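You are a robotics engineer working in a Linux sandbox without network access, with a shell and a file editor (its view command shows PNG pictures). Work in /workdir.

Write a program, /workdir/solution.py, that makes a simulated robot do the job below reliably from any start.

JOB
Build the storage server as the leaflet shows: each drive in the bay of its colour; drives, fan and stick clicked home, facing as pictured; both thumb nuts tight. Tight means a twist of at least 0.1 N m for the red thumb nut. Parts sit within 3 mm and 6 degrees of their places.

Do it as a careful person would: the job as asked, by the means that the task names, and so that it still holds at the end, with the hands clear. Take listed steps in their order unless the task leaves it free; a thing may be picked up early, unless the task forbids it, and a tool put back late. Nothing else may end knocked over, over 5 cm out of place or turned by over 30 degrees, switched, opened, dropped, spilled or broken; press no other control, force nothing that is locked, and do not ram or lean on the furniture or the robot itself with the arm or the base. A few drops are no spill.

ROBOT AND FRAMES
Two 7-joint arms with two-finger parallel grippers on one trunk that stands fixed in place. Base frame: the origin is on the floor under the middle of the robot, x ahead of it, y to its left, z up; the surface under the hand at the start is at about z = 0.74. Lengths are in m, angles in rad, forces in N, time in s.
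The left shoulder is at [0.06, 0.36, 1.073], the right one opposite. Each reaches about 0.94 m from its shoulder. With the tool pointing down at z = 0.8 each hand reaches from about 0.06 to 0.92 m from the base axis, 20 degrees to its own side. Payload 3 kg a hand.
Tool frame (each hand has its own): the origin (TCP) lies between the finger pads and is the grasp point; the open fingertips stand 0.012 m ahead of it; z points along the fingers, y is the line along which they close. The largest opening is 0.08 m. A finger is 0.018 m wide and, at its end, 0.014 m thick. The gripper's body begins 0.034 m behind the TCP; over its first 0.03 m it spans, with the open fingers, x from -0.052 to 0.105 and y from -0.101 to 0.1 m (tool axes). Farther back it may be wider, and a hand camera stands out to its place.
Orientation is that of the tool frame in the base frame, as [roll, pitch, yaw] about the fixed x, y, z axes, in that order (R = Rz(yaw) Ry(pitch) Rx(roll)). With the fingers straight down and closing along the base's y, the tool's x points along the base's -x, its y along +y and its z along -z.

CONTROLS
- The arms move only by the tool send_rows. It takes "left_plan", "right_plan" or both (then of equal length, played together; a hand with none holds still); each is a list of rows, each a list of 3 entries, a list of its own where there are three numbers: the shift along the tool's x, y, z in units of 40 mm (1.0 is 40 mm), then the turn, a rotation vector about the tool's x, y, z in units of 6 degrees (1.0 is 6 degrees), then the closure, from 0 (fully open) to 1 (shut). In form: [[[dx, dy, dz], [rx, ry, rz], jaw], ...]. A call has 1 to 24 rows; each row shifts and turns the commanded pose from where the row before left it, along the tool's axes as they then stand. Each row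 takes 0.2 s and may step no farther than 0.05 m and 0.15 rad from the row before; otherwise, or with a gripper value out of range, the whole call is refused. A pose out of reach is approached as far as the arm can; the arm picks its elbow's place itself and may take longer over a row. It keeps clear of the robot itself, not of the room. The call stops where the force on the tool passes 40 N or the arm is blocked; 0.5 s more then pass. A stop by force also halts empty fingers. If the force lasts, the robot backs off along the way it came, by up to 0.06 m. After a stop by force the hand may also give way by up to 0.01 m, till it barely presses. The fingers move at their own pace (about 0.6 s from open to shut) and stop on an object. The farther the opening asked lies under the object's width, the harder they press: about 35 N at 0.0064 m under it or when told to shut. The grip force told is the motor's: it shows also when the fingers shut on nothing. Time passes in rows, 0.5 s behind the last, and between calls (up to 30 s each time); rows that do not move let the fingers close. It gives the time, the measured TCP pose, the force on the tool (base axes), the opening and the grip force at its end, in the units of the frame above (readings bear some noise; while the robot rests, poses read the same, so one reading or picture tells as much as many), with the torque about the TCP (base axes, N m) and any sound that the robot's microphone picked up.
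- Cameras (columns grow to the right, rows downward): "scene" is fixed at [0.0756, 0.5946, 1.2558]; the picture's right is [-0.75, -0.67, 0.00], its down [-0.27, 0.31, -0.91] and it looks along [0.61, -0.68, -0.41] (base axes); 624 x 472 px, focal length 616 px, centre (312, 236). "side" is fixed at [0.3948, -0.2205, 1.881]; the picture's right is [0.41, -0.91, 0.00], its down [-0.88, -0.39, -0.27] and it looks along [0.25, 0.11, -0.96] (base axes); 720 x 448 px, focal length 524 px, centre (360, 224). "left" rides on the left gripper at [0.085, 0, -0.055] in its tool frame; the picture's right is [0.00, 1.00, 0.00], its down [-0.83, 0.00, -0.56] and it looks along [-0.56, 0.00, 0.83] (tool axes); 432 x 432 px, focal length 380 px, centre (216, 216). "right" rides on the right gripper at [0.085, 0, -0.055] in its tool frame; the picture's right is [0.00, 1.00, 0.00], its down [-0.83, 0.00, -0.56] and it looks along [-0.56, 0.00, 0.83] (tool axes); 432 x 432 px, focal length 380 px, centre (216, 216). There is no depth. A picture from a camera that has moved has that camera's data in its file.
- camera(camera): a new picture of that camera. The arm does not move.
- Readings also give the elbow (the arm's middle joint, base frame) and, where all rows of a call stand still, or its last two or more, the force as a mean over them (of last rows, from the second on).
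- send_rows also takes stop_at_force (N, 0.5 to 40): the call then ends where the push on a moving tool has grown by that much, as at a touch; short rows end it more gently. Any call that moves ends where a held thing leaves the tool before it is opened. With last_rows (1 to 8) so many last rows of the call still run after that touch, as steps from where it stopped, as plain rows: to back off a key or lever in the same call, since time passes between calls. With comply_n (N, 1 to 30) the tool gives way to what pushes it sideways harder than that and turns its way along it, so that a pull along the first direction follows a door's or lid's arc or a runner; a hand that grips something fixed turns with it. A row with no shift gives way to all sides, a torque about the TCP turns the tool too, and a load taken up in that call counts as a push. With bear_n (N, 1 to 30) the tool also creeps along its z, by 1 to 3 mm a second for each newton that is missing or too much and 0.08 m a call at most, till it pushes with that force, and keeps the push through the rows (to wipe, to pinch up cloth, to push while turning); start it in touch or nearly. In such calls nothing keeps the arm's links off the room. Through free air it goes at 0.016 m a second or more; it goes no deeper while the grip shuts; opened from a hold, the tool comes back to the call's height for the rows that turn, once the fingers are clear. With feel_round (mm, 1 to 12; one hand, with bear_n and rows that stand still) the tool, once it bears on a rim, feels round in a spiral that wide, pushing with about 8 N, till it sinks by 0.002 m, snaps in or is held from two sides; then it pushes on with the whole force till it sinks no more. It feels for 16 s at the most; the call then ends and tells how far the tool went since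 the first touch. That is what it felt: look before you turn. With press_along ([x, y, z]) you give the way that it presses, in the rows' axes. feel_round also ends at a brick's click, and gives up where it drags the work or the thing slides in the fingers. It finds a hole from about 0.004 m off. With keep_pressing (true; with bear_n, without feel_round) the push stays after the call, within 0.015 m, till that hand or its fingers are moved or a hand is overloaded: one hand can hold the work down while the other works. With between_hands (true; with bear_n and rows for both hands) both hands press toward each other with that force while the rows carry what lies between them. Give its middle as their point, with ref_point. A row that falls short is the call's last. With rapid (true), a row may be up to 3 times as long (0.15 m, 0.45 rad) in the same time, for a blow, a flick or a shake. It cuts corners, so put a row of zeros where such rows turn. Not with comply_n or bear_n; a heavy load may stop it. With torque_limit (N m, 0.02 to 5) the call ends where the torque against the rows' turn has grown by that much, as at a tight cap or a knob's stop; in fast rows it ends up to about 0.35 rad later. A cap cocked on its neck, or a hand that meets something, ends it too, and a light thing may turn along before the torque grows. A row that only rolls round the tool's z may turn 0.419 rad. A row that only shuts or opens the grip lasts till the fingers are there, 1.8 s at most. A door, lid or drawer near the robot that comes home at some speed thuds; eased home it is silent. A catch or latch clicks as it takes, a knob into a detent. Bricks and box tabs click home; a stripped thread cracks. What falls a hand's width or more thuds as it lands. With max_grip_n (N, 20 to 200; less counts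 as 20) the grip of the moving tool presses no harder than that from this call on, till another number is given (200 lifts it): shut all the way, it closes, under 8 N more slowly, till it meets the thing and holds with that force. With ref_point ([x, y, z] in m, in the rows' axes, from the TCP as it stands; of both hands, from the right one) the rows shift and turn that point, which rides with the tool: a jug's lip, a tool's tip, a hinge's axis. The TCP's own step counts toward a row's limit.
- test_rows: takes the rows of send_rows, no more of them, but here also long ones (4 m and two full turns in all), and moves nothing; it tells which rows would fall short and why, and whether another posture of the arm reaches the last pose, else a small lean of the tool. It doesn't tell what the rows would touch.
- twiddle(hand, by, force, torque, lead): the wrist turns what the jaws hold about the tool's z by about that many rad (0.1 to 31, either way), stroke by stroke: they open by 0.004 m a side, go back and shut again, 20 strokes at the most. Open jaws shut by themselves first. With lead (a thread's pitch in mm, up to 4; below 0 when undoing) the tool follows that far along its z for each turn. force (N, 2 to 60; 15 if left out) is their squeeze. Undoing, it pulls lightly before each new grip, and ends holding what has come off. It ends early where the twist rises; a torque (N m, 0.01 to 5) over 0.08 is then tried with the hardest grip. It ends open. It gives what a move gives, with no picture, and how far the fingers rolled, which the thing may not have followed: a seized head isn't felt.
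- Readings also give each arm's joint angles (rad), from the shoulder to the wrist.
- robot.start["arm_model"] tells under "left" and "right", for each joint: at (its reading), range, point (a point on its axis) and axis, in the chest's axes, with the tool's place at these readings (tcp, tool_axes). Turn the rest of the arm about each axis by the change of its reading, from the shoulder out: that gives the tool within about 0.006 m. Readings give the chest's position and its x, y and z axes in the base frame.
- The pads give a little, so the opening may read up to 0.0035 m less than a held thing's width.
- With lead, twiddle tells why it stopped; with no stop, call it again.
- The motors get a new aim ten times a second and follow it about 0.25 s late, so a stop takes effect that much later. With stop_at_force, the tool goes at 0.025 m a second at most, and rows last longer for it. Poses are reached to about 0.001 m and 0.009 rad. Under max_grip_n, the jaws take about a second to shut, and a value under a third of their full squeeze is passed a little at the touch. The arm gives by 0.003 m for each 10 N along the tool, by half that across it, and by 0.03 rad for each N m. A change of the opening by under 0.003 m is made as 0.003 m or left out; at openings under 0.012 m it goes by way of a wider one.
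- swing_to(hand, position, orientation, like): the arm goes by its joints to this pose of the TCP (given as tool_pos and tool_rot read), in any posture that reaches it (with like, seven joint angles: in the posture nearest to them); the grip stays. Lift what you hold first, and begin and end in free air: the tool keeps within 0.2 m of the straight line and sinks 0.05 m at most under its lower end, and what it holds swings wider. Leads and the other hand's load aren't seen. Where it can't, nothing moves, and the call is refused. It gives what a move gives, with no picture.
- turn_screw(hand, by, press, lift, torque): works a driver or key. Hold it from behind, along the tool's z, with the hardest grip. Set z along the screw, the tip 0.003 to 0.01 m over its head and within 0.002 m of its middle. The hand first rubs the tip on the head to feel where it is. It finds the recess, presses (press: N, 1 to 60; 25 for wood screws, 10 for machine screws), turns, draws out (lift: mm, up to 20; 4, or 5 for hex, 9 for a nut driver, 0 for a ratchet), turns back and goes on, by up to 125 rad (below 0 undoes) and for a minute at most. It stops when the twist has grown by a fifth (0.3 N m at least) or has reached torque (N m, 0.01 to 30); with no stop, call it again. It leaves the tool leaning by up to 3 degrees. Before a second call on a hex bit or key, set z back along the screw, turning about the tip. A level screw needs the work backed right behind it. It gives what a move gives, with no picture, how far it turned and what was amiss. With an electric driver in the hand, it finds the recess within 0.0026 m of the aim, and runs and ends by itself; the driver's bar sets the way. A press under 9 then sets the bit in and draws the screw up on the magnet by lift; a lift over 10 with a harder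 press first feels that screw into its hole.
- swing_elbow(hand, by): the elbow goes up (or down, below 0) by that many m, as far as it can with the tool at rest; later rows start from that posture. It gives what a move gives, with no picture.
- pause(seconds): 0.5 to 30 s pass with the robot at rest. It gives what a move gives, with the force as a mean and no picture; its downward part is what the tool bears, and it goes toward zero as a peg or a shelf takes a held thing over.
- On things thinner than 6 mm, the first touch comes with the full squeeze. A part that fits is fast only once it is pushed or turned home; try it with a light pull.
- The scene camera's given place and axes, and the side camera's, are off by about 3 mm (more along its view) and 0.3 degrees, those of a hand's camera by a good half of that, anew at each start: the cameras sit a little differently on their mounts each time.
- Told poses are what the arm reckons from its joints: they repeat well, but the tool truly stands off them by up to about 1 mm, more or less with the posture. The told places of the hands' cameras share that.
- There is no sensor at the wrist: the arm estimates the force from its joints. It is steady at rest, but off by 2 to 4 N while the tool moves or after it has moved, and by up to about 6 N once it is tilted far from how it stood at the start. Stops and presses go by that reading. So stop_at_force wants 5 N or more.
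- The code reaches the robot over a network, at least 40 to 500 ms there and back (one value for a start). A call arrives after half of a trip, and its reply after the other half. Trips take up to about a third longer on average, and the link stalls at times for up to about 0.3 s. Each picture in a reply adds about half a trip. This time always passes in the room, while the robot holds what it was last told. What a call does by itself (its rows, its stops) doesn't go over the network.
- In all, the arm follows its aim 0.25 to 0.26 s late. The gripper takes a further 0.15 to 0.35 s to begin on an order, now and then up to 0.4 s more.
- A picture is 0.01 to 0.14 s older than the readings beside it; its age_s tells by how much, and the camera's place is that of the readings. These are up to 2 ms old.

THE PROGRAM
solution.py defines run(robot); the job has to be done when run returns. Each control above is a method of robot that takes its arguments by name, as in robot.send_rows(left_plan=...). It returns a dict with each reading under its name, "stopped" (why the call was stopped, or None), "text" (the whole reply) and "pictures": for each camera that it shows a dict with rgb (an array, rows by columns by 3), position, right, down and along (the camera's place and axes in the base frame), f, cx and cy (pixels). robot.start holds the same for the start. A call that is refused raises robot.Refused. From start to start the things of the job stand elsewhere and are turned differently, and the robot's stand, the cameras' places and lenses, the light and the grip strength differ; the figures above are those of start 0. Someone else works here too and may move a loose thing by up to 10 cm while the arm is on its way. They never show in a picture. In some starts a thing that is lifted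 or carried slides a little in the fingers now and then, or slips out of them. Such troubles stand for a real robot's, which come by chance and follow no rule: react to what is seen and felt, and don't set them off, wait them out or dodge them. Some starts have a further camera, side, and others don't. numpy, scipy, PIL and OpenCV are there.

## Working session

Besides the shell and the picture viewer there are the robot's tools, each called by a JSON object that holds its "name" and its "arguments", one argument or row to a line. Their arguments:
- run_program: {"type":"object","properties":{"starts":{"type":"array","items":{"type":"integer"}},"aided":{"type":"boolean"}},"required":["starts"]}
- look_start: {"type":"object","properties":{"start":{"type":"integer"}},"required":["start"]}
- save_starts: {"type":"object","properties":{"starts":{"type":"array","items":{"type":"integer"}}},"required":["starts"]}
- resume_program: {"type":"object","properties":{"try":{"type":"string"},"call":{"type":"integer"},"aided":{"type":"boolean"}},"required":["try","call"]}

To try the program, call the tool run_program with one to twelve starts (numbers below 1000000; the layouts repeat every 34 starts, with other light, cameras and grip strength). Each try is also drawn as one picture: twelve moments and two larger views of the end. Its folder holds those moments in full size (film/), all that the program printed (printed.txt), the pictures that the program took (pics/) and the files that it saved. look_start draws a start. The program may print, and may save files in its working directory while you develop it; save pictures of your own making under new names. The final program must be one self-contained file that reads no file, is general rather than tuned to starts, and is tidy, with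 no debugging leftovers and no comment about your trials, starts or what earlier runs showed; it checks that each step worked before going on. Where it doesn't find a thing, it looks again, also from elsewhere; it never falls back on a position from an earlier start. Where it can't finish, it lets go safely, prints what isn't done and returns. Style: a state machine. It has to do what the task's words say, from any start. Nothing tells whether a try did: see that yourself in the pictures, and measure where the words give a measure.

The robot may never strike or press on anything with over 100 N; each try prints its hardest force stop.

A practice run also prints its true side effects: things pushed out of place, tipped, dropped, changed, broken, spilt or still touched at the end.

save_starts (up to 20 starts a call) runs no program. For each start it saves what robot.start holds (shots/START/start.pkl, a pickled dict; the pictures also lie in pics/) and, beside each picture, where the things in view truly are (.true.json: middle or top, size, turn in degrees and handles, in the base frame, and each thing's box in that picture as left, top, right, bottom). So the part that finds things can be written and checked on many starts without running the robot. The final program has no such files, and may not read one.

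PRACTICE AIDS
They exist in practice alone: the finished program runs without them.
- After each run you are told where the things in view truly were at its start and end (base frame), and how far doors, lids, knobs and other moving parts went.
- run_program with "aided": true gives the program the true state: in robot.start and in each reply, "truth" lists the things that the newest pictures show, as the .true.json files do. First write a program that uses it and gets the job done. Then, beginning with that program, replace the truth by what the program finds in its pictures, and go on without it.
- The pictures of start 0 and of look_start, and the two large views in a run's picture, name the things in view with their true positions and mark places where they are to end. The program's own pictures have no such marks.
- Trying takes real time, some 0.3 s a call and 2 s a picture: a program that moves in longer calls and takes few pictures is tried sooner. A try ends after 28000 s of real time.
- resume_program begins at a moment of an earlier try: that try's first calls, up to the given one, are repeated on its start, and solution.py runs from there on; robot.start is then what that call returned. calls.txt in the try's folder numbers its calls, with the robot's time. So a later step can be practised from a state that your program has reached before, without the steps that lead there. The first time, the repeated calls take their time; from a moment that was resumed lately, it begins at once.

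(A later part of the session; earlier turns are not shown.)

View /workdir/tmp/a.png

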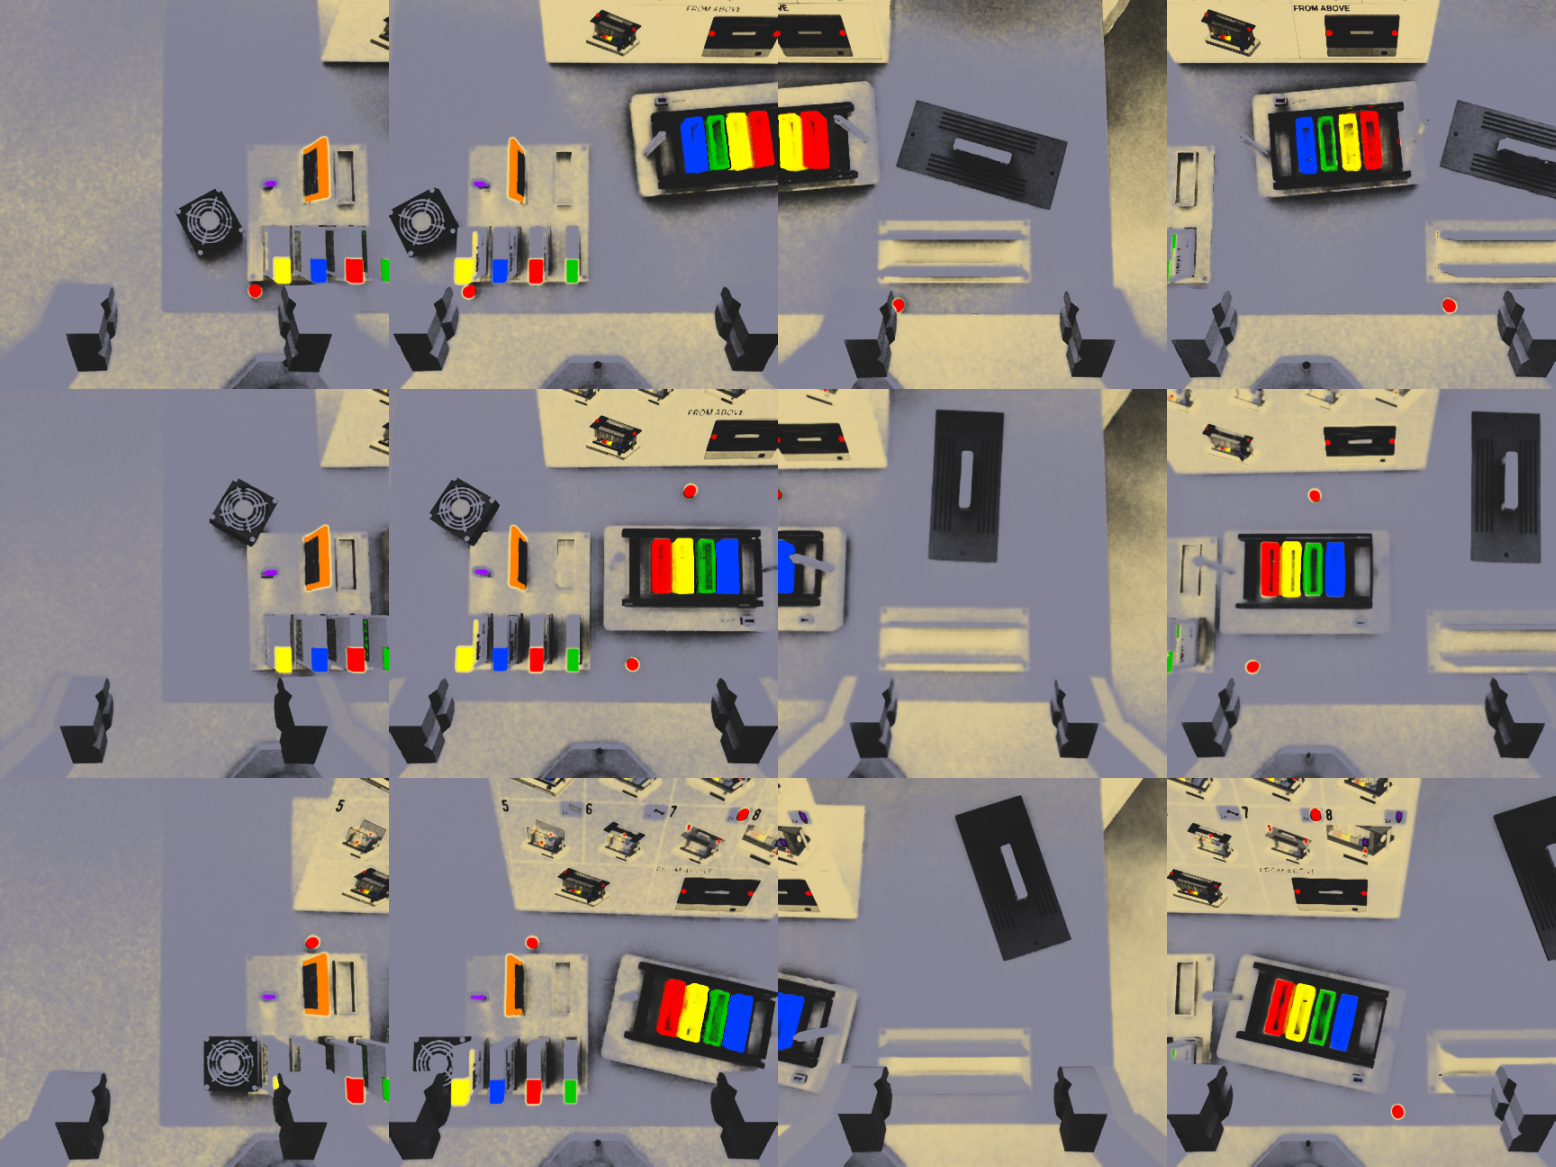

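```bash
cd /workdir && ls -la . src runs && cat src/a_geom.py src/b_arm.py
```

```text
.:
total 152
drwxr-xr-x  8 agent agent  4096 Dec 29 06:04 .
drwxr-xr-x 22 root  root   4096 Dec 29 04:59 ..
-rw-r--r--  1 agent agent  3675 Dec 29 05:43 base.py
-rw-r--r--  1 agent agent  4695 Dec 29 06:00 dev.py
-rw-r--r--  1 agent agent     0 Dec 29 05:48 dev_shape.py
-rw-r--r--  1 agent agent   991 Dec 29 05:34 ex1.py
-rw-r--r--  1 agent agent  2290 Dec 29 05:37 ex2.py
-rw-r--r--  1 agent agent  1024 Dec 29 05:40 ex3.py
-rw-r--r--  1 agent agent   994 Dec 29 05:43 ex4.py
-rw-r--r--  1 agent agent   831 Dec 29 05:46 ex5.py
-rw-r--r--  1 agent agent  1073 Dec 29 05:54 ex6.py
-rw-r--r--  1 agent agent   895 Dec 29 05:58 ex7.py
-rw-r--r--  1 agent agent   843 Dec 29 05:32 lay.py
-rw-r--r--  1 agent agent  1555 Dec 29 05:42 meas.py
-rw-r--r--  1 agent agent   611 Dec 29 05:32 mont.py
drwxr-xr-x  2 agent agent  4096 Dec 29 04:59 pics
-rw-r--r--  1 agent agent   263 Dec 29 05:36 pk.py
drwxr-xr-x 23 agent agent  4096 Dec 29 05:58 runs
drwxr-xr-x 36 agent agent  4096 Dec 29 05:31 shots
-rw-r--r--  1 agent agent 13539 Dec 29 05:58 solution.py
drwxr-xr-x  2 agent agent  4096 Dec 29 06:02 src
drwxr-xr-x  3 agent agent  4096 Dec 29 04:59 start0
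-rw-r--r--  1 agent agent  1833 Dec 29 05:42 t1.py
-rw-r--r--  1 agent agent  1589 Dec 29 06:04 t10.py
-rw-r--r--  1 agent agent   455 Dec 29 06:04 t11.py
-rw-r--r--  1 agent agent   424 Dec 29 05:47 t2.py
-rw-r--r--  1 agent agent   323 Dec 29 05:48 t3.py
-rw-r--r--  1 agent agent   541 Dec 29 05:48 t4.py
-rw-r--r--  1 agent agent  1920 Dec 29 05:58 t5.py
-rw-r--r--  1 agent agent  2336 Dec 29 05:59 t6.py
-rw-r--r--  1 agent agent  1047 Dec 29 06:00 t7.py
-rw-r--r--  1 agent agent  4877 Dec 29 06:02 t8.py
-rw-r--r--  1 agent agent   943 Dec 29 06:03 t9.py
drwxr-xr-x  2 agent agent  4096 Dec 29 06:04 tmp

runs:
total 92
drwxr-xr-x 23 agent agent 4096 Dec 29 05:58 .
drwxr-xr-x  8 agent agent 4096 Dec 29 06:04 ..
drwxr-xr-x  3 agent agent 4096 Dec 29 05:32 003_start11
drwxr-xr-x  4 agent agent 4096 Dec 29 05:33 004_start11
drwxr-xr-x  4 agent agent 4096 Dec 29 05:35 005_start11
drwxr-xr-x  4 agent agent 4096 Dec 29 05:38 006_start6
drwxr-xr-x  4 agent agent 4096 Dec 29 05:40 007_start13
drwxr-xr-x  4 agent agent 4096 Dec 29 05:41 008_start7
drwxr-xr-x  4 agent agent 4096 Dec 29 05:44 009_start11
drwxr-xr-x  4 agent agent 4096 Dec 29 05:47 010_start11
drwxr-xr-x  4 agent agent 4096 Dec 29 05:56 011_start0
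drwxr-xr-x  4 agent agent 4096 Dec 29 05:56 011_start1
drwxr-xr-x  4 agent agent 4096 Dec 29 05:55 011_start12
drwxr-xr-x  4 agent agent 4096 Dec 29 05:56 011_start15
drwxr-xr-x  4 agent agent 4096 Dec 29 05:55 011_start16
drwxr-xr-x  4 agent agent 4096 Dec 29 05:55 011_start17
drwxr-xr-x  4 agent agent 4096 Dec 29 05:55 011_start2
drwxr-xr-x  4 agent agent 4096 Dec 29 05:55 011_start20
drwxr-xr-x  4 agent agent 4096 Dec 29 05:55 011_start30
drwxr-xr-x  4 agent agent 4096 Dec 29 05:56 011_start4
drwxr-xr-x  4 agent agent 4096 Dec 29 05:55 011_start5
drwxr-xr-x  4 agent agent 4096 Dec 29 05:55 011_start8
drwxr-xr-x  4 agent agent 4096 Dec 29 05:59 012_start6

src:
total 56
drwxr-xr-x 2 agent agent  4096 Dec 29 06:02 .
drwxr-xr-x 8 agent agent  4096 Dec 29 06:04 ..
-rw-r--r-- 1 agent agent  4383 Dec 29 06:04 a_geom.py
-rw-r--r-- 1 agent agent  8349 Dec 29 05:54 b_arm.py
-rw-r--r-- 1 agent agent 17264 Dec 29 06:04 c_see.py
-rw-r--r-- 1 agent agent  5615 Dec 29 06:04 d_shapes.py
import itertools

import cv2
import numpy as np
from scipy.spatial.transform import Rotation

MM = 0.001
DEG = np.pi / 180
UP = np.array([0.0, 0.0, 1.0])
BENCH_Z = 0.74
SIDES = ("left", "right")


# ---------------------------------------------------------------- geometry

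def frame(position=(0, 0, 0), rotation=None):
    pose = np.eye(4)
    pose[:3, 3] = position
    if rotation is not None:
        pose[:3, :3] = rotation
    return pose


def shift(x=0.0, y=0.0, z=0.0):
    return frame((x, y, z))


def turn(x=0.0, y=0.0, z=0.0):
    """The pose turned by this rotation vector."""
    return frame(rotation=cv2.Rodrigues(np.array([x, y, z], float))[0])


def inverse(pose):
    return frame(-pose[:3, :3].T @ pose[:3, 3], pose[:3, :3].T)


def place(pose, points):
    return np.asarray(points) @ pose[:3, :3].T + pose[:3, 3]


def unit(vectors):
    return vectors / (np.linalg.norm(vectors, axis=-1, keepdims=True) + 1e-12)


def rotation_vector(pose):
    return Rotation.from_matrix(pose[:3, :3]).as_rotvec()


def twist(step):
    return shift(*step[:3]) @ turn(*step[3:])


def untwist(pose):
    return np.r_[pose[:3, 3], rotation_vector(pose)]


def apart(a, b):
    """Distance and angle between two poses."""
    step = untwist(inverse(a) @ b)
    return np.linalg.norm(step[:3]), np.linalg.norm(step[3:])


def heading(pose):
    return np.arctan2(pose[1, 0], pose[0, 0])


def wrapped(angle):
    return (angle + np.pi) % (2 * np.pi) - np.pi


class Boxes:
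    """Oriented boxes: centres, axes (as columns) and half sizes."""

    def __init__(self, centre=(), axes=(), half=()):
        self.centre = np.reshape(centre, (-1, 3))
        self.axes = np.reshape(axes, (-1, 3, 3))
        self.half = np.reshape(half, (-1, 3))

    @classmethod
    def spanning(cls, spans):
        """Boxes from their x, y and z spans in mm."""
        spans = np.reshape(spans, (-1, 3, 2)) * MM
        return cls(spans.mean(2), [np.eye(3)] * len(spans), np.ptp(spans, axis=2) / 2)

    @classmethod
    def joined(cls, groups):
        groups = [cls(), *groups]
        return cls(*(np.concatenate([getattr(g, key) for g in groups]) for key in ("centre", "axes", "half")))

    def at(self, pose):
        return Boxes(place(pose, self.centre), pose[:3, :3] @ self.axes, self.half)

    def grown(self, by):
        return Boxes(self.centre, self.axes, np.maximum(self.half + by, 0.1 * MM))

    def corners(self):
        signs = np.array(list(itertools.product((-1, 1), repeat=3)))
        return self.centre[:, None] + np.einsum("bij,bkj->bki", self.axes, signs * self.half[:, None])

    def distance(self, points):
        """Distance from each point to the nearest box."""
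        local = np.einsum("bji,pbj->pbi", self.axes, np.asarray(points)[:, None] - self.centre)
        return np.linalg.norm(np.maximum(np.abs(local) - self.half, 0), axis=2).min(1, initial=1.0)

    def hit(self, eye, rays):
        """After how many of its own lengths each ray from the eye meets a box."""
        start = np.float32(np.einsum("bji,bj->ib", self.axes, eye - self.centre))[..., None]
        slope = 1 / (np.float32(self.axes.transpose(2, 0, 1)) @ np.float32(rays.T) + 1e-12)
        middle, half = -start * slope, np.float32(self.half.T)[..., None] * np.abs(slope)
        enter, leave = (middle - half).max(0), (middle + half).min(0)
        return np.where((enter < leave) & (leave > 0), enter, np.inf).min(0, initial=np.inf)

    def gap(self, other):
        """A lower bound of the distance to other boxes, by separating axes; below 0 they overlap."""
        offset = other.centre[None] - self.centre[:, None]
        radii = np.linalg.norm(self.half, axis=1)[:, None] + np.linalg.norm(other.half, axis=1)
        i, j = np.nonzero(np.linalg.norm(offset, axis=2) - radii < 0.05)
        if not len(i):
            return 0.05
        a, b = self.axes[i].transpose(0, 2, 1), other.axes[j].transpose(0, 2, 1)
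        crossed = np.cross(a[:, :, None], b[:, None]).reshape(-1, 9, 3)
        ways = unit(np.concatenate([a, b, crossed, offset[i, j, None]], axis=1))
        reach = (np.abs(ways @ self.axes[i]) @ self.half[i, :, None]
                 + np.abs(ways @ other.axes[j]) @ other.half[j, :, None])
        gaps = (np.abs(ways @ offset[i, j, :, None]) - reach)[..., 0]
        gaps[np.linalg.norm(ways, axis=2) < 0.5] = -1
        return min(0.05, gaps.max(1).min())


# ---------------------------------------------------------------- the arms

class Trouble(Exception):
    """A step did not work out."""


DOWN = turn(y=np.pi)
CAMERA = shift(0.085, 0, -0.055) @ frame(rotation=np.transpose([[0, 1, 0], [-0.8267, 0, -0.5627], [-0.5627, 0, 0.8267]]))
FULL_OPENING = 0.08
FINGERTIP = 0.012


def finger_boxes(opening):
    inner = opening / 2 / MM
    steps = ((9.5, 14.7, -6, 12), (10, 18.5, -12, -6), (10.5, 22.5, -18, -12), (10.5, 26.5, -34, -18))
    return Boxes.spanning([[(-half, half), (sign * inner, sign * (inner + thick)), (back, front)]
                           for sign in (-1, 1) for half, thick, back, front in steps])


PALM = Boxes.spanning([[(-22, 22), (-103, 103), (-50, -34)], [(-31, 31), (-103, 103), (-110, -50)],
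                       [(-52, -30), (-16, 16), (-83, -45)], [(78, 108), (-16, 16), (-85, -48)],
                       [(30, 90), (-16, 16), (-100, -68)], [(-44, 44), (-44, 44), (-290, -110)]])


def rod(start, end, radius):
    along = unit(end - start)
    across = unit(np.cross(along, UP + 1e-3))
    axes = np.transpose([along, across, np.cross(along, across)])
    return Boxes((start + end) / 2, axes, [np.linalg.norm(end - start) / 2 + radius, radius, radius])


class Chain:
    """Kinematics of one arm, for many poses at once."""

    def __init__(self, model, chest, side):
        self.rest = np.array(model["at"])
        self.low, self.high = np.transpose(model["range"]) + [[0.08], [-0.08]]
        self.low[3] = 0.75
        self.points = place(chest, model["point"])
        self.axes = unit(np.array(model["axis"])) @ chest[:3, :3].T
        self.tool = chest @ frame(model["tcp"], Rotation.from_matrix(np.transpose(model["tool_axes"])).as_matrix())
        self.sign = 1 if side == "right" else -1

    def forward(self, joints):
        """Tool poses, joint points and joint axes."""
        moved = np.tile(np.eye(4), (len(joints), 1, 1))
        points, axes = [], []
        for point, axis, angle in zip(self.points, self.axes, (joints - self.rest).T):
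            points.append(moved[:, :3, :3] @ point + moved[:, :3, 3])
            axes.append(moved[:, :3, :3] @ axis)
            step = np.tile(np.eye(4), (len(joints), 1, 1))
            step[:, :3, :3] = Rotation.from_rotvec(angle[:, None] * axis).as_matrix()
            step[:, :3, 3] = point - step[:, :3, :3] @ point
            moved = moved @ step
        return moved @ self.tool, np.stack(points, 1), np.stack(axes, 1)

    def bearing(self, pose):
        wrist = place(pose, [0, 0, -0.207]) - self.points[0]
        return np.arctan2(wrist[1], wrist[0])

    def split(self, pose):
        """Position, lean from straight down, and spin counted within the last joint's range."""
        axis = np.cross(-UP, pose[:3, 2])
        lean = unit(axis) * np.arctan2(np.linalg.norm(axis), -pose[2, 2])
        middle = self.bearing(pose) + self.sign * np.pi / 4
        spin = middle + wrapped(heading(turn(*-lean) @ pose @ DOWN) - middle)
        return np.r_[pose[:3, 3], lean[:2], spin]

    def between(self, start, goal, step):
        """Poses from start to goal, turning the way round that the wrist can."""
        a, b = self.split(start), self.split(goal)
        angle = np.linalg.norm(b[3:5] - a[3:5]) + abs(b[5] - a[5])
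        count = int(max(np.linalg.norm(b[:3] - a[:3]) / step, angle / min(3.5 * step, 0.14))) + 1
        return [shift(*c[:3]) @ turn(*c[3:5]) @ turn(z=c[5]) @ DOWN for c in np.linspace(a, b, count + 1)[1:]]

    def solve(self, poses):
        """Joint angles with the elbow up, and a strain that is infinite for poses out of reach."""
        goals = np.array(poses)
        bearing = np.array([self.bearing(pose) for pose in poses])
        spin = np.array([self.split(pose)[5] for pose in poses])
        joints = np.tile([0, 0.4, 0, 1.6, 0, 1.0, 0], (len(goals), 1))
        joints[:, 0], joints[:, 6] = self.sign * bearing, self.sign * (bearing - spin)
        for gain in [0.3] * 14 + [0.0] * 6:
            joints = np.clip(joints, self.low, self.high)
            tools, points, axes = self.forward(joints)
            error = np.c_[goals[:, :3, 3] - tools[:, :3, 3],
                          0.2 * Rotation.from_matrix(goals[:, :3, :3] @ tools[:, :3, :3].transpose(0, 2, 1)).as_rotvec()]
            slope = np.concatenate([np.cross(axes, tools[:, None, :3, 3] - points), 0.2 * axes], axis=2)
            pull = -gain * joints * [0, 0, 1, 0, 0.3, 0, 0]
            rest = error - np.einsum("njk,nj->nk", slope, pull)
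            solved = np.linalg.solve(slope.transpose(0, 2, 1) @ slope + 2e-4 * np.eye(6), rest[..., None])
            joints = joints + np.clip(pull + (slope @ solved)[..., 0], -0.4, 0.4)
        room = np.minimum(joints - self.low, self.high - joints)
        strain = np.exp(-np.maximum(room, 0) / 0.25).sum(1)
        return joints, np.where(np.linalg.norm(error, axis=1) < 1.5 * MM, strain, np.inf)

    def links(self, joints):
        """Boxes round the upper arm, forearm and wrist, for each set of joint angles."""
        tools, points, _ = self.forward(joints)
        return [Boxes.joined([rod(p[1], p[3], 0.065), rod(p[3], p[4], 0.055), rod(p[4], place(tool, [0, 0, -0.207]), 0.045)])
                for tool, p in zip(tools, points)]


class Link:
    """The robot and its newest readings."""

    def __init__(self, robot):
        self.robot = robot
        self.readings = dict(robot.start)

    def call(self, control, **arguments):
        try:
            reply = getattr(self.robot, control)(**arguments)
        except self.robot.Refused as refusal:
            raise Trouble(f"{control} was refused: {refusal}") from refusal
        self.readings.update(reply)
        return reply


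class Arm:
    """One arm: its readings, its room in space and its plain moves."""

    def __init__(self, link, side):
        self.link, self.side = link, side
        start = link.readings
        chest = frame(start["chest position"], np.transpose(start["chest axes"]))
        self.chain = Chain(start["arm_model"][side], chest, side)
        self.opening = min(self.gap, FULL_OPENING)
        self.camera_offset = np.zeros(3)
        self.load = None

    def reading(self, name):
        return np.array(self.link.readings[f"{self.side}_{name}"], float)

    @property
    def pose(self):
        return frame(self.reading("tool_pos"), Rotation.from_euler("xyz", self.reading("tool_rot")).as_matrix())

    @property
    def gap(self):
        return float(self.reading("finger_gap"))

    @property
    def force(self):
        return self.reading("force")

    def hand(self, opening=None):
        """Boxes round the hand, in the tool frame."""
        return Boxes.joined([PALM, finger_boxes(self.gap if opening is None else opening)])

    def body(self):
        return Boxes.joined([self.hand().at(self.pose), *self.chain.links(self.reading("joint angles")[None])])

    def send(self, steps, **options):
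        """Sends steps given in the tool frame, and returns the reply."""
        closure = float(np.clip(1 - self.opening / FULL_OPENING, 0, 1))
        rows = [[(step[:3] / 0.04).tolist(), (step[3:] / (6 * DEG)).tolist(), closure] for step in map(untwist, steps)]
        return self.link.call("send_rows", **{f"{self.side}_plan": rows}, **options)

    def follow(self, poses, **options):
        """Runs through the poses, and returns why it was stopped, if it was."""
        steps = [inverse(a) @ b for a, b in zip([self.pose, *poses], poses)]
        for first in range(0, len(steps), 24):
            stopped = self.send(steps[first:first + 24], **options)["stopped"]
            if stopped:
                return stopped
            if apart(self.pose, poses[:first + 24][-1])[0] > 0.02:
                return "out of reach"
        return None

    def glide(self, goal, step=0.02, **options):
        return self.follow(self.chain.between(self.pose, goal, step), **options)

    def settle(self, goal, within=0.4 * MM):
        """Takes out what is left of the way to the goal."""
        for _ in range(3):
            distance, angle = apart(self.pose, goal)
            if distance + 0.1 * angle < within or self.glide(goal, 0.005):
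                return

    def set_opening(self, opening, **options):
        self.opening = opening
        return self.send([np.eye(4)] * 2, **options)
```

```bash
cd /workdir && cat src/c_see.py
```

```text
# ---------------------------------------------------------------- seeing

HUES = {"red": (0, 11), "orange": (24, 11), "yellow": (48, 13), "green": (138, 35), "blue": (214, 22), "purple": (264, 22)}
COLOURS = (*HUES, "dark", "light", "beige", "bench", "any")
RANDOM = np.random.default_rng(0)


def soft(value):
    return 0.5 + 0.5 * np.tanh(value)


def sample(image, pixels):
    """The image's values at these pixel places, of any leading shape."""
    flat = np.float32(pixels).reshape(-1, 2)
    grid = np.resize(flat, (len(flat) // 1024 + 1, 1024, 2))
    values = cv2.remap(image, grid, None, cv2.INTER_LINEAR, borderMode=cv2.BORDER_REPLICATE)
    return values.reshape(-1, *image.shape[2:])[:len(flat)].reshape(*pixels.shape[:-1], *image.shape[2:])


class View:
    """A picture with its camera, its colour maps, its gradients and what blocks its sight."""

    def __init__(self, picture, offset, blockers):
        axes = np.transpose([picture["right"], picture["down"], picture["along"]])
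        self.camera = frame(picture["position"] + offset, Rotation.from_matrix(axes).as_matrix())
        self.eye, self.focal = self.camera[:3, 3], picture["f"]
        self.centre = np.array([picture["cx"], picture["cy"]]) - 0.5
        self.blockers = blockers
        rgb = cv2.GaussianBlur(np.float32(picture["rgb"]), (0, 0), 0.7) + 4
        self.size = np.array(rgb.shape[1::-1])
        plain = rgb[(np.ptp(rgb, axis=2) < 0.3 * rgb.max(2)) & (rgb.max(2) >= np.percentile(rgb.max(2), 35))]
        if len(plain):
            rgb /= np.median(plain / plain.mean(1, keepdims=True), axis=0) * np.median(plain)
        self.colours = self.colour_maps(rgb)
        root = np.sqrt(rgb)
        self.slopes = [cv2.Scharr(root, -1, *order, scale=1 / 32) for order in ((1, 0), (0, 1))]

    @staticmethod
    def colour_maps(rgb):
        hue, saturation, value = cv2.split(cv2.cvtColor(rgb, cv2.COLOR_RGB2HSV))
        vivid = soft((saturation - 0.36) / 0.08) * soft((value - 0.22) / 0.06)
        maps = [vivid * soft((width - np.abs((hue - middle + 180) % 360 - 180)) / 4) for middle, width in HUES.values()]
        dark = soft((0.6 - value) / 0.12)
        red, green, blue = cv2.split(cv2.GaussianBlur(rgb, (0, 0), 1.0))
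        warm, light = soft(((red + green) / (2 * blue) - 1.045) / 0.035), (1 - vivid) * (1 - dark)
        return np.dstack([*maps, (1 - vivid) * dark, light, light * warm, light * (1 - warm), np.ones_like(dark)])

    def project(self, points):
        local = (points - self.eye) @ self.camera[:3, :3]
        depth = np.maximum(local[..., 2], 1e-3)
        return self.centre + self.focal * local[..., :2] / depth[..., None], depth

    def rays(self, pixels):
        return np.c_[(pixels - self.centre) / self.focal, np.ones(len(pixels))] @ self.camera[:3, :3].T

    def frames(self, pixels, margin=3):
        return ((pixels > margin) & (pixels < self.size - 1 - margin)).all(-1)

    def colour_at(self, pixels, colours):
        column, row = np.moveaxis(np.clip(np.rint(pixels), 0, self.size - 1).astype(int), -1, 0)
        return self.colours[row, column, colours]

    def open_depth(self, others):
        """How far the sight is free, for every fourth pixel."""
        columns, rows = np.meshgrid(*(np.arange(0, size + 4, 4) for size in self.size))
        rays = self.rays(np.c_[columns.ravel(), rows.ravel()])
        return Boxes.joined([self.blockers, others]).hit(self.eye, rays).reshape(rows.shape)

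    def shows(self, points, normals, blockers):
        """Which surface points lie in the picture, face the camera and are not hidden."""
        shown = self.frames(self.project(points)[0]) & ((unit(self.eye - points) * normals).sum(1) > 0.06)
        shown[shown] = Boxes.joined([self.blockers, blockers]).hit(self.eye, points[shown] - self.eye) > 1
        return shown


class Shape:
    """A thing's model in its own frame, built from parts given in mm."""

    def __init__(self, lean=0.15 * DEG):
        self.lean = lean
        self.solid, self.opaque = Boxes(), Boxes()
        self.edges, self.spots = np.zeros((0, 11)), np.zeros((0, 7))

    def middle(self, pose):
        """A level frame in the middle of the thing."""
        corners = self.solid.corners().reshape(-1, 3)
        return frame(place(pose, (corners.min(0) + corners.max(0)) / 2))

    def doubt(self, distance):
        """The spread for a thing at rest whose place is known to about this distance."""
        size = np.linalg.norm(self.solid.corners()[..., :2], axis=2).max()
        return [distance, distance, 1.2 * MM, self.lean, self.lean, min(distance / size, 0.2)]

    def add_edges(self, points, tangents, normal, colour, girth=0.0):
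        """Edge points whose colour lies to the left of the tangent, seen from outside."""
        rest = np.tile([*normal, COLOURS.index(colour), girth * MM], (len(points), 1))
        self.edges = np.r_[self.edges, np.c_[points * MM, np.broadcast_to(tangents, points.shape), rest]]

    def add_spots(self, points, normal, colour):
        self.spots = np.r_[self.spots, np.c_[points * MM, np.tile([*normal, COLOURS.index(colour)], (len(points), 1))]]

    def line(self, start, end, normal, colour, girth=0.0, trim=0.5):
        way = np.subtract(end, start, dtype=float)
        length = np.linalg.norm(way)
        if length > 2 * trim + 2:
            count = int(1.3 * np.sqrt(length)) + 1
            along = trim + (np.arange(count) + 0.5) / count * (length - 2 * trim)
            self.add_edges(start + along[:, None] * way / length, way / length, normal, colour, girth)

    def quad(self, corners, normal, colour, trim=0.5):
        corners = np.array(corners, float)
        if np.cross(corners[1] - corners[0], corners[3] - corners[0]) @ normal < 0:
            corners = corners[::-1]
        for start, end in zip(corners, np.roll(corners, -1, 0)):
            self.line(start, end, normal, colour, trim=trim)
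        a, b = corners[1] - corners[0], corners[3] - corners[0]
        counts = [int(np.sqrt(np.linalg.norm(side)) / 1.8) + 1 for side in (a, b)]
        self.add_spots(np.array([corners[0] + (i + 0.5) / counts[0] * a + (j + 0.5) / counts[1] * b
                                 for i, j in np.ndindex(*counts)]), normal, colour)

    def face(self, spans, axis, sign, colour, trim=0.5):
        """The face of the box with these spans that looks along an axis."""
        u, v = (axis + 1) % 3, (axis + 2) % 3
        corners = np.full((4, 3), float(spans[axis][int(sign > 0)]))
        corners[:, u], corners[:, v] = np.take(spans[u], [0, 1, 1, 0]), np.take(spans[v], [0, 0, 1, 1])
        self.quad(corners, sign * np.eye(3)[axis], colour, trim)

    def block(self, spans, inset=0.0):
        """Room that the thing takes; less the inset, it also hides what lies behind."""
        self.solid = Boxes.joined([self.solid, Boxes.spanning(spans)])
        if inset is not None:
            self.opaque = Boxes.joined([self.opaque, Boxes.spanning(spans).grown(-(0.1 + np.array(inset)) * MM)])

    def box(self, x, y, z, colour, trim=0.5, bevel=0.0, clear=False):
        self.block((x, y, z), None if clear else bevel * 0.7)
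        outer = np.array([x, y, z], float)
        inner = outer + [bevel, -bevel]
        for axis, sign in itertools.product(range(3), (-1, 1)):
            self.face(np.where(np.arange(3)[:, None] == axis, outer, inner), axis, sign, colour, trim)
        for axis, signs in itertools.product(range(3) if bevel else (), itertools.product((-1, 1), repeat=2)):
            a, b = (sign * np.eye(3)[(axis + k) % 3] for k, sign in zip((1, 2), signs))
            middle, half = inner.mean(1), np.ptp(inner, axis=1) / 2
            ends = [middle + (a + b + sign * np.eye(3)[axis]) * half for sign in (-1, 1)]
            self.quad([ends[0] + bevel * a, ends[1] + bevel * a, ends[1] + bevel * b, ends[0] + bevel * b], unit(a + b), colour)

    def pocket(self, x, y, half, z, wall, colour, mouth):
        """A walled slot round the place x, y."""
        self.box((x - half[0], x + half[0]), (y - half[1], y + half[1]), z, colour)
        self.face([(x - half[0] + wall, x + half[0] - wall), (y - half[1] + wall, y + half[1] - wall), z], 2, 1, mouth)

    def disc(self, centre, radius, colour, axis=2, sign=1):
        normal, u = sign * np.eye(3)[axis], np.eye(3)[(axis + 1) % 3]
        angles = np.linspace(0, 2 * np.pi, 4 * int(1.6 * np.sqrt(radius)) + 4, endpoint=False)[:, None]
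        outward = np.cos(angles) * u + np.sin(angles) * np.cross(normal, u)
        self.add_edges(centre + radius * outward, np.cross(normal, outward), normal, colour)
        self.add_spots(centre + 0.55 * radius * outward[::2], normal, colour)

    def cylinder(self, x, y, z, radius, colour):
        self.block(((x - radius, x + radius), (y - radius, y + radius), z), (0.32 * radius, 0.32 * radius, 0))
        for sign in (-1, 1):
            self.disc((x, y, z[sign > 0]), radius, colour, sign=sign)
            self.line((x, y, z[sign > 0]), (x, y, z[sign < 0]), (0, 0, 0), colour, girth=radius)


def edge_evidence(shape, pose, view, others, about, spread):
    """For each edge point in sight: how it moves across itself with the pose, and the picture's edges near it."""
    edges = shape.edges
    points, tangents, normals = place(pose, edges[:, :3]), edges[:, 3:6] @ pose[:3, :3].T, edges[:, 6:9] @ pose[:3, :3].T
    to_eye = unit(view.eye - points)
    normals = np.where(edges[:, 10:] > 0, to_eye, normals)
    points = points + edges[:, 10:] * unit(np.cross(tangents, to_eye))
    shown = view.shows(points, normals, Boxes.joined([others, shape.opaque.at(pose)]))
    shown &= np.linalg.norm(np.cross(tangents, to_eye), axis=1) > 0.15
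    points, tangents, colours = points[shown], tangents[shown], edges[shown, 9].astype(int)
    pixels, depth = view.project(points)
    along = unit(view.project(points + MM * tangents)[0] - pixels)
    outward = np.c_[-along[:, 1], along[:, 0]]
    gradient = np.c_[view.focal * outward, -(outward * (pixels - view.centre)).sum(1)] / depth[:, None]
    gradient = gradient @ view.camera[:3, :3].T @ about[:3, :3]
    moves = np.c_[gradient, np.cross(place(inverse(about), points), gradient)] * spread
    reach = int(np.clip(2.5 * np.linalg.norm(moves, axis=1).max(initial=0), 5, 60))
    offsets = np.arange(-reach, reach + 0.1, 0.5)
    line = pixels[:, None] + offsets[:, None] * outward[:, None]
    du, dv = (sum(sample(slope, line + side * along[:, None]) for side in (-1.5, 0, 1.5)) / 3 for slope in view.slopes)
    across = np.linalg.norm(du * outward[:, None, :1] + dv * outward[:, None, 1:], axis=2)
    aslant = np.linalg.norm(du * along[:, None, :1] + dv * along[:, None, 1:], axis=2)
    before, here, after = across[:, :-2], across[:, 1:-1], across[:, 2:]
    clear = np.maximum(here - 1.5 * aslant[:, 1:-1], 0) ** 2
    inside = view.colour_at(line[:, 1:-1] - 1.8 * outward[:, None], colours[:, None])
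    weights = clear / (clear + 0.02 ** 2) * (0.2 + 0.8 * inside) * (here > before) * (here >= after) * view.frames(line[:, 1:-1], 1)
    places = offsets[1:-1] + 0.25 * np.clip((after - before) / (2 * here - before - after + 1e-9), -1, 1)
    best = np.argsort(-weights * np.exp(-(offsets[1:-1] / reach) ** 2), axis=1)[:, :6]
    return moves, np.take_along_axis(places, best, 1), np.take_along_axis(weights, best, 1)


def anneal(score, width, rounds, count):
    """The best of ever narrower random trials of six unit-spread numbers."""
    elite = np.zeros((1, 6))
    for _ in range(rounds):
        trials = np.r_[elite, elite[RANDOM.integers(len(elite), size=count)] + width * RANDOM.normal(size=(count, 6))]
        elite = trials[np.argsort(-score(trials, width))[:count // 16]]
        width *= 0.62
    return elite[0]


def fit(shape, pose, views, others, about, spread):
    """Lays the model's edges on those in the pictures. The pose may err by spread in the frame about.

    Returns the pose and the share of the edges that were found."""
    spread, total = np.array(spread), np.zeros(6)
    result, share = pose, 0.0
    for width, rounds in ((1.0, 7), (0.25, 4), (0.05, 0)):
        evidence = [edge_evidence(shape, result, view, others, about, spread) for view in views]
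        moves, places, weights = (np.float32(np.concatenate(part)) for part in zip(*evidence))
        if len(moves) < 8:
            return pose, 0.0
        lever = np.linalg.norm(moves, axis=1)
        firmness = 0.004 * len(moves)

        def score(trials, width):
            misses = (np.float32(trials) @ moves.T)[:, None] - places.T
            blur = np.maximum(0.4 * width * lever, 0.9)
            return (weights.T / (1 + (misses / blur) ** 2)).max(1).sum(1) - firmness * ((total + trials) ** 2).sum(1)

        step = anneal(score, width, rounds, 400)
        for _ in range(8):
            misses = places - (moves @ step)[:, None]
            pull = weights * np.exp(-misses ** 2 / 1.6)
            pull *= pull / (pull.sum(1, keepdims=True) + 1e-9)
            step += np.linalg.solve((moves.T * pull.sum(1)) @ moves + firmness * np.eye(6),
                                    moves.T @ (pull * misses).sum(1) - firmness * (total + step))
        share = float((weights * np.exp(-misses ** 2 / 3)).max(1).mean())
        total += step
        result = about @ twist(total * spread) @ inverse(about) @ pose
    return result, share


def colour_match(spots, turns, places, views, depths):
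    """How well the pictures bear out a thing's colours, for many poses given by their turns and places."""
    points = spots[:, :3] @ turns.transpose(0, 2, 1) + places[:, None]
    normals = spots[:, 3:6] @ turns.transpose(0, 2, 1)
    colours = spots[:, 6].astype(int)
    agree, seen = np.zeros((2, *points.shape[:2]))
    for view, free in zip(views, depths):
        pixels, depth = view.project(points)
        column, row = np.moveaxis(np.rint(np.clip(pixels, 0, view.size) / 4).astype(int), -1, 0)
        weight = np.clip(3 * (unit(view.eye - points) * normals).sum(2), 0, 1)
        weight *= view.frames(pixels) & (free[row, column] > depth - 2 * MM)
        agree += weight * view.colour_at(pixels, colours)
        seen += weight
    kinds = colours[:, None] == np.unique(colours)
    return np.exp(np.log(0.05 + (agree @ kinds) / (seen @ kinds + 0.1 * kinds.sum(0))).mean(1))


def find(shape, colour, rests, views, others):
    """Searches the pictures for a thing that shows this colour and lies in one of these ways.

    Returns its best pose and a mark from 0 to 1."""
    depths = [view.open_depth(others) for view in views]
    guesses = []
    for rest in rests:
        points, normals = place(rest, shape.spots[:, :3]), shape.spots[:, 3:6] @ rest[:3, :3].T
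        keep = (normals[:, 2] > -0.1) & (shape.spots[:, 6] != COLOURS.index("any"))
        keep &= shape.opaque.at(rest).distance(points) > 0
        spots = np.c_[points, normals, shape.spots[:, 6]][keep]
        spots = np.concatenate([RANDOM.permutation(spots[spots[:, 6] == kind][np.argsort(-spots[spots[:, 6] == kind, 5])][:60])[:30]
                                for kind in np.unique(spots[:, 6])])
        anchors = spots[spots[:, 6] == COLOURS.index(colour)]
        anchors = anchors[anchors[:, 5] >= anchors[:, 5].max() - 0.5]

        def match(trials):
            turns = Rotation.from_rotvec(trials[:, 2:] * UP).as_matrix()
            return colour_match(spots, turns, np.c_[trials[:, :2], np.zeros(len(trials))], views, depths)

        seeds = [np.zeros((0, 3))]
        for view, free in zip(views, depths):
            rows, columns = np.nonzero(view.colours[..., COLOURS.index(colour)] > 0.7)
            rays = view.rays(np.c_[columns, rows])
            anchor = anchors[RANDOM.integers(len(anchors), size=len(rays))]
            depth = (anchor[:, 2] - view.eye[2]) / rays[:, 2]
            yaw = RANDOM.uniform(-np.pi, np.pi, len(rays))
            offset = (anchor[:, 0] + 1j * anchor[:, 1]) * np.exp(1j * yaw)
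            trials = np.c_[view.eye[:2] + depth[:, None] * rays[:, :2] - np.c_[offset.real, offset.imag], yaw]
            usable = (depth > 0) & (depth - 2 * MM < free[(rows + 2) // 4, (columns + 2) // 4]) & (trials[:, 0] > 0.45)
            seeds.append(RANDOM.permutation(trials[usable])[:900])
        seeds = np.concatenate(seeds)
        size = np.linalg.norm(spots[:, :2], axis=1).max()
        scale = np.array([0.12 * size + 2 * MM] * 2 + [0.25])
        seeds = seeds[np.argsort(-match(seeds))] if len(seeds) else seeds
        for _ in range(5):
            if len(seeds):
                seed = seeds[0]
                best = seed + scale * anneal(lambda trials, _: match(seed + scale * trials[:, :3]), 1.0, 6, 100)[:3]
                guesses.append((match(best[None])[0], shift(*best[:2]) @ turn(z=best[2]) @ rest))
                seeds = seeds[(np.linalg.norm(seeds[:, :2] - seed[:2], axis=1) > 0.4 * size) | (np.abs(wrapped(seeds[:, 2] - seed[2])) > 0.6)]
    results = [(np.eye(4), 0.0)]
    guesses.sort(key=lambda guess: -guess[0])
    for likeness, pose in guesses[:4]:
        if likeness > 0.75 * guesses[0][0]:
            pose, share = fit(shape, pose, views, others, shape.middle(pose), shape.doubt(5 * MM))
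            results.append((pose, float(np.sqrt(likeness * share))))
    return max(results, key=lambda result: result[1])
```

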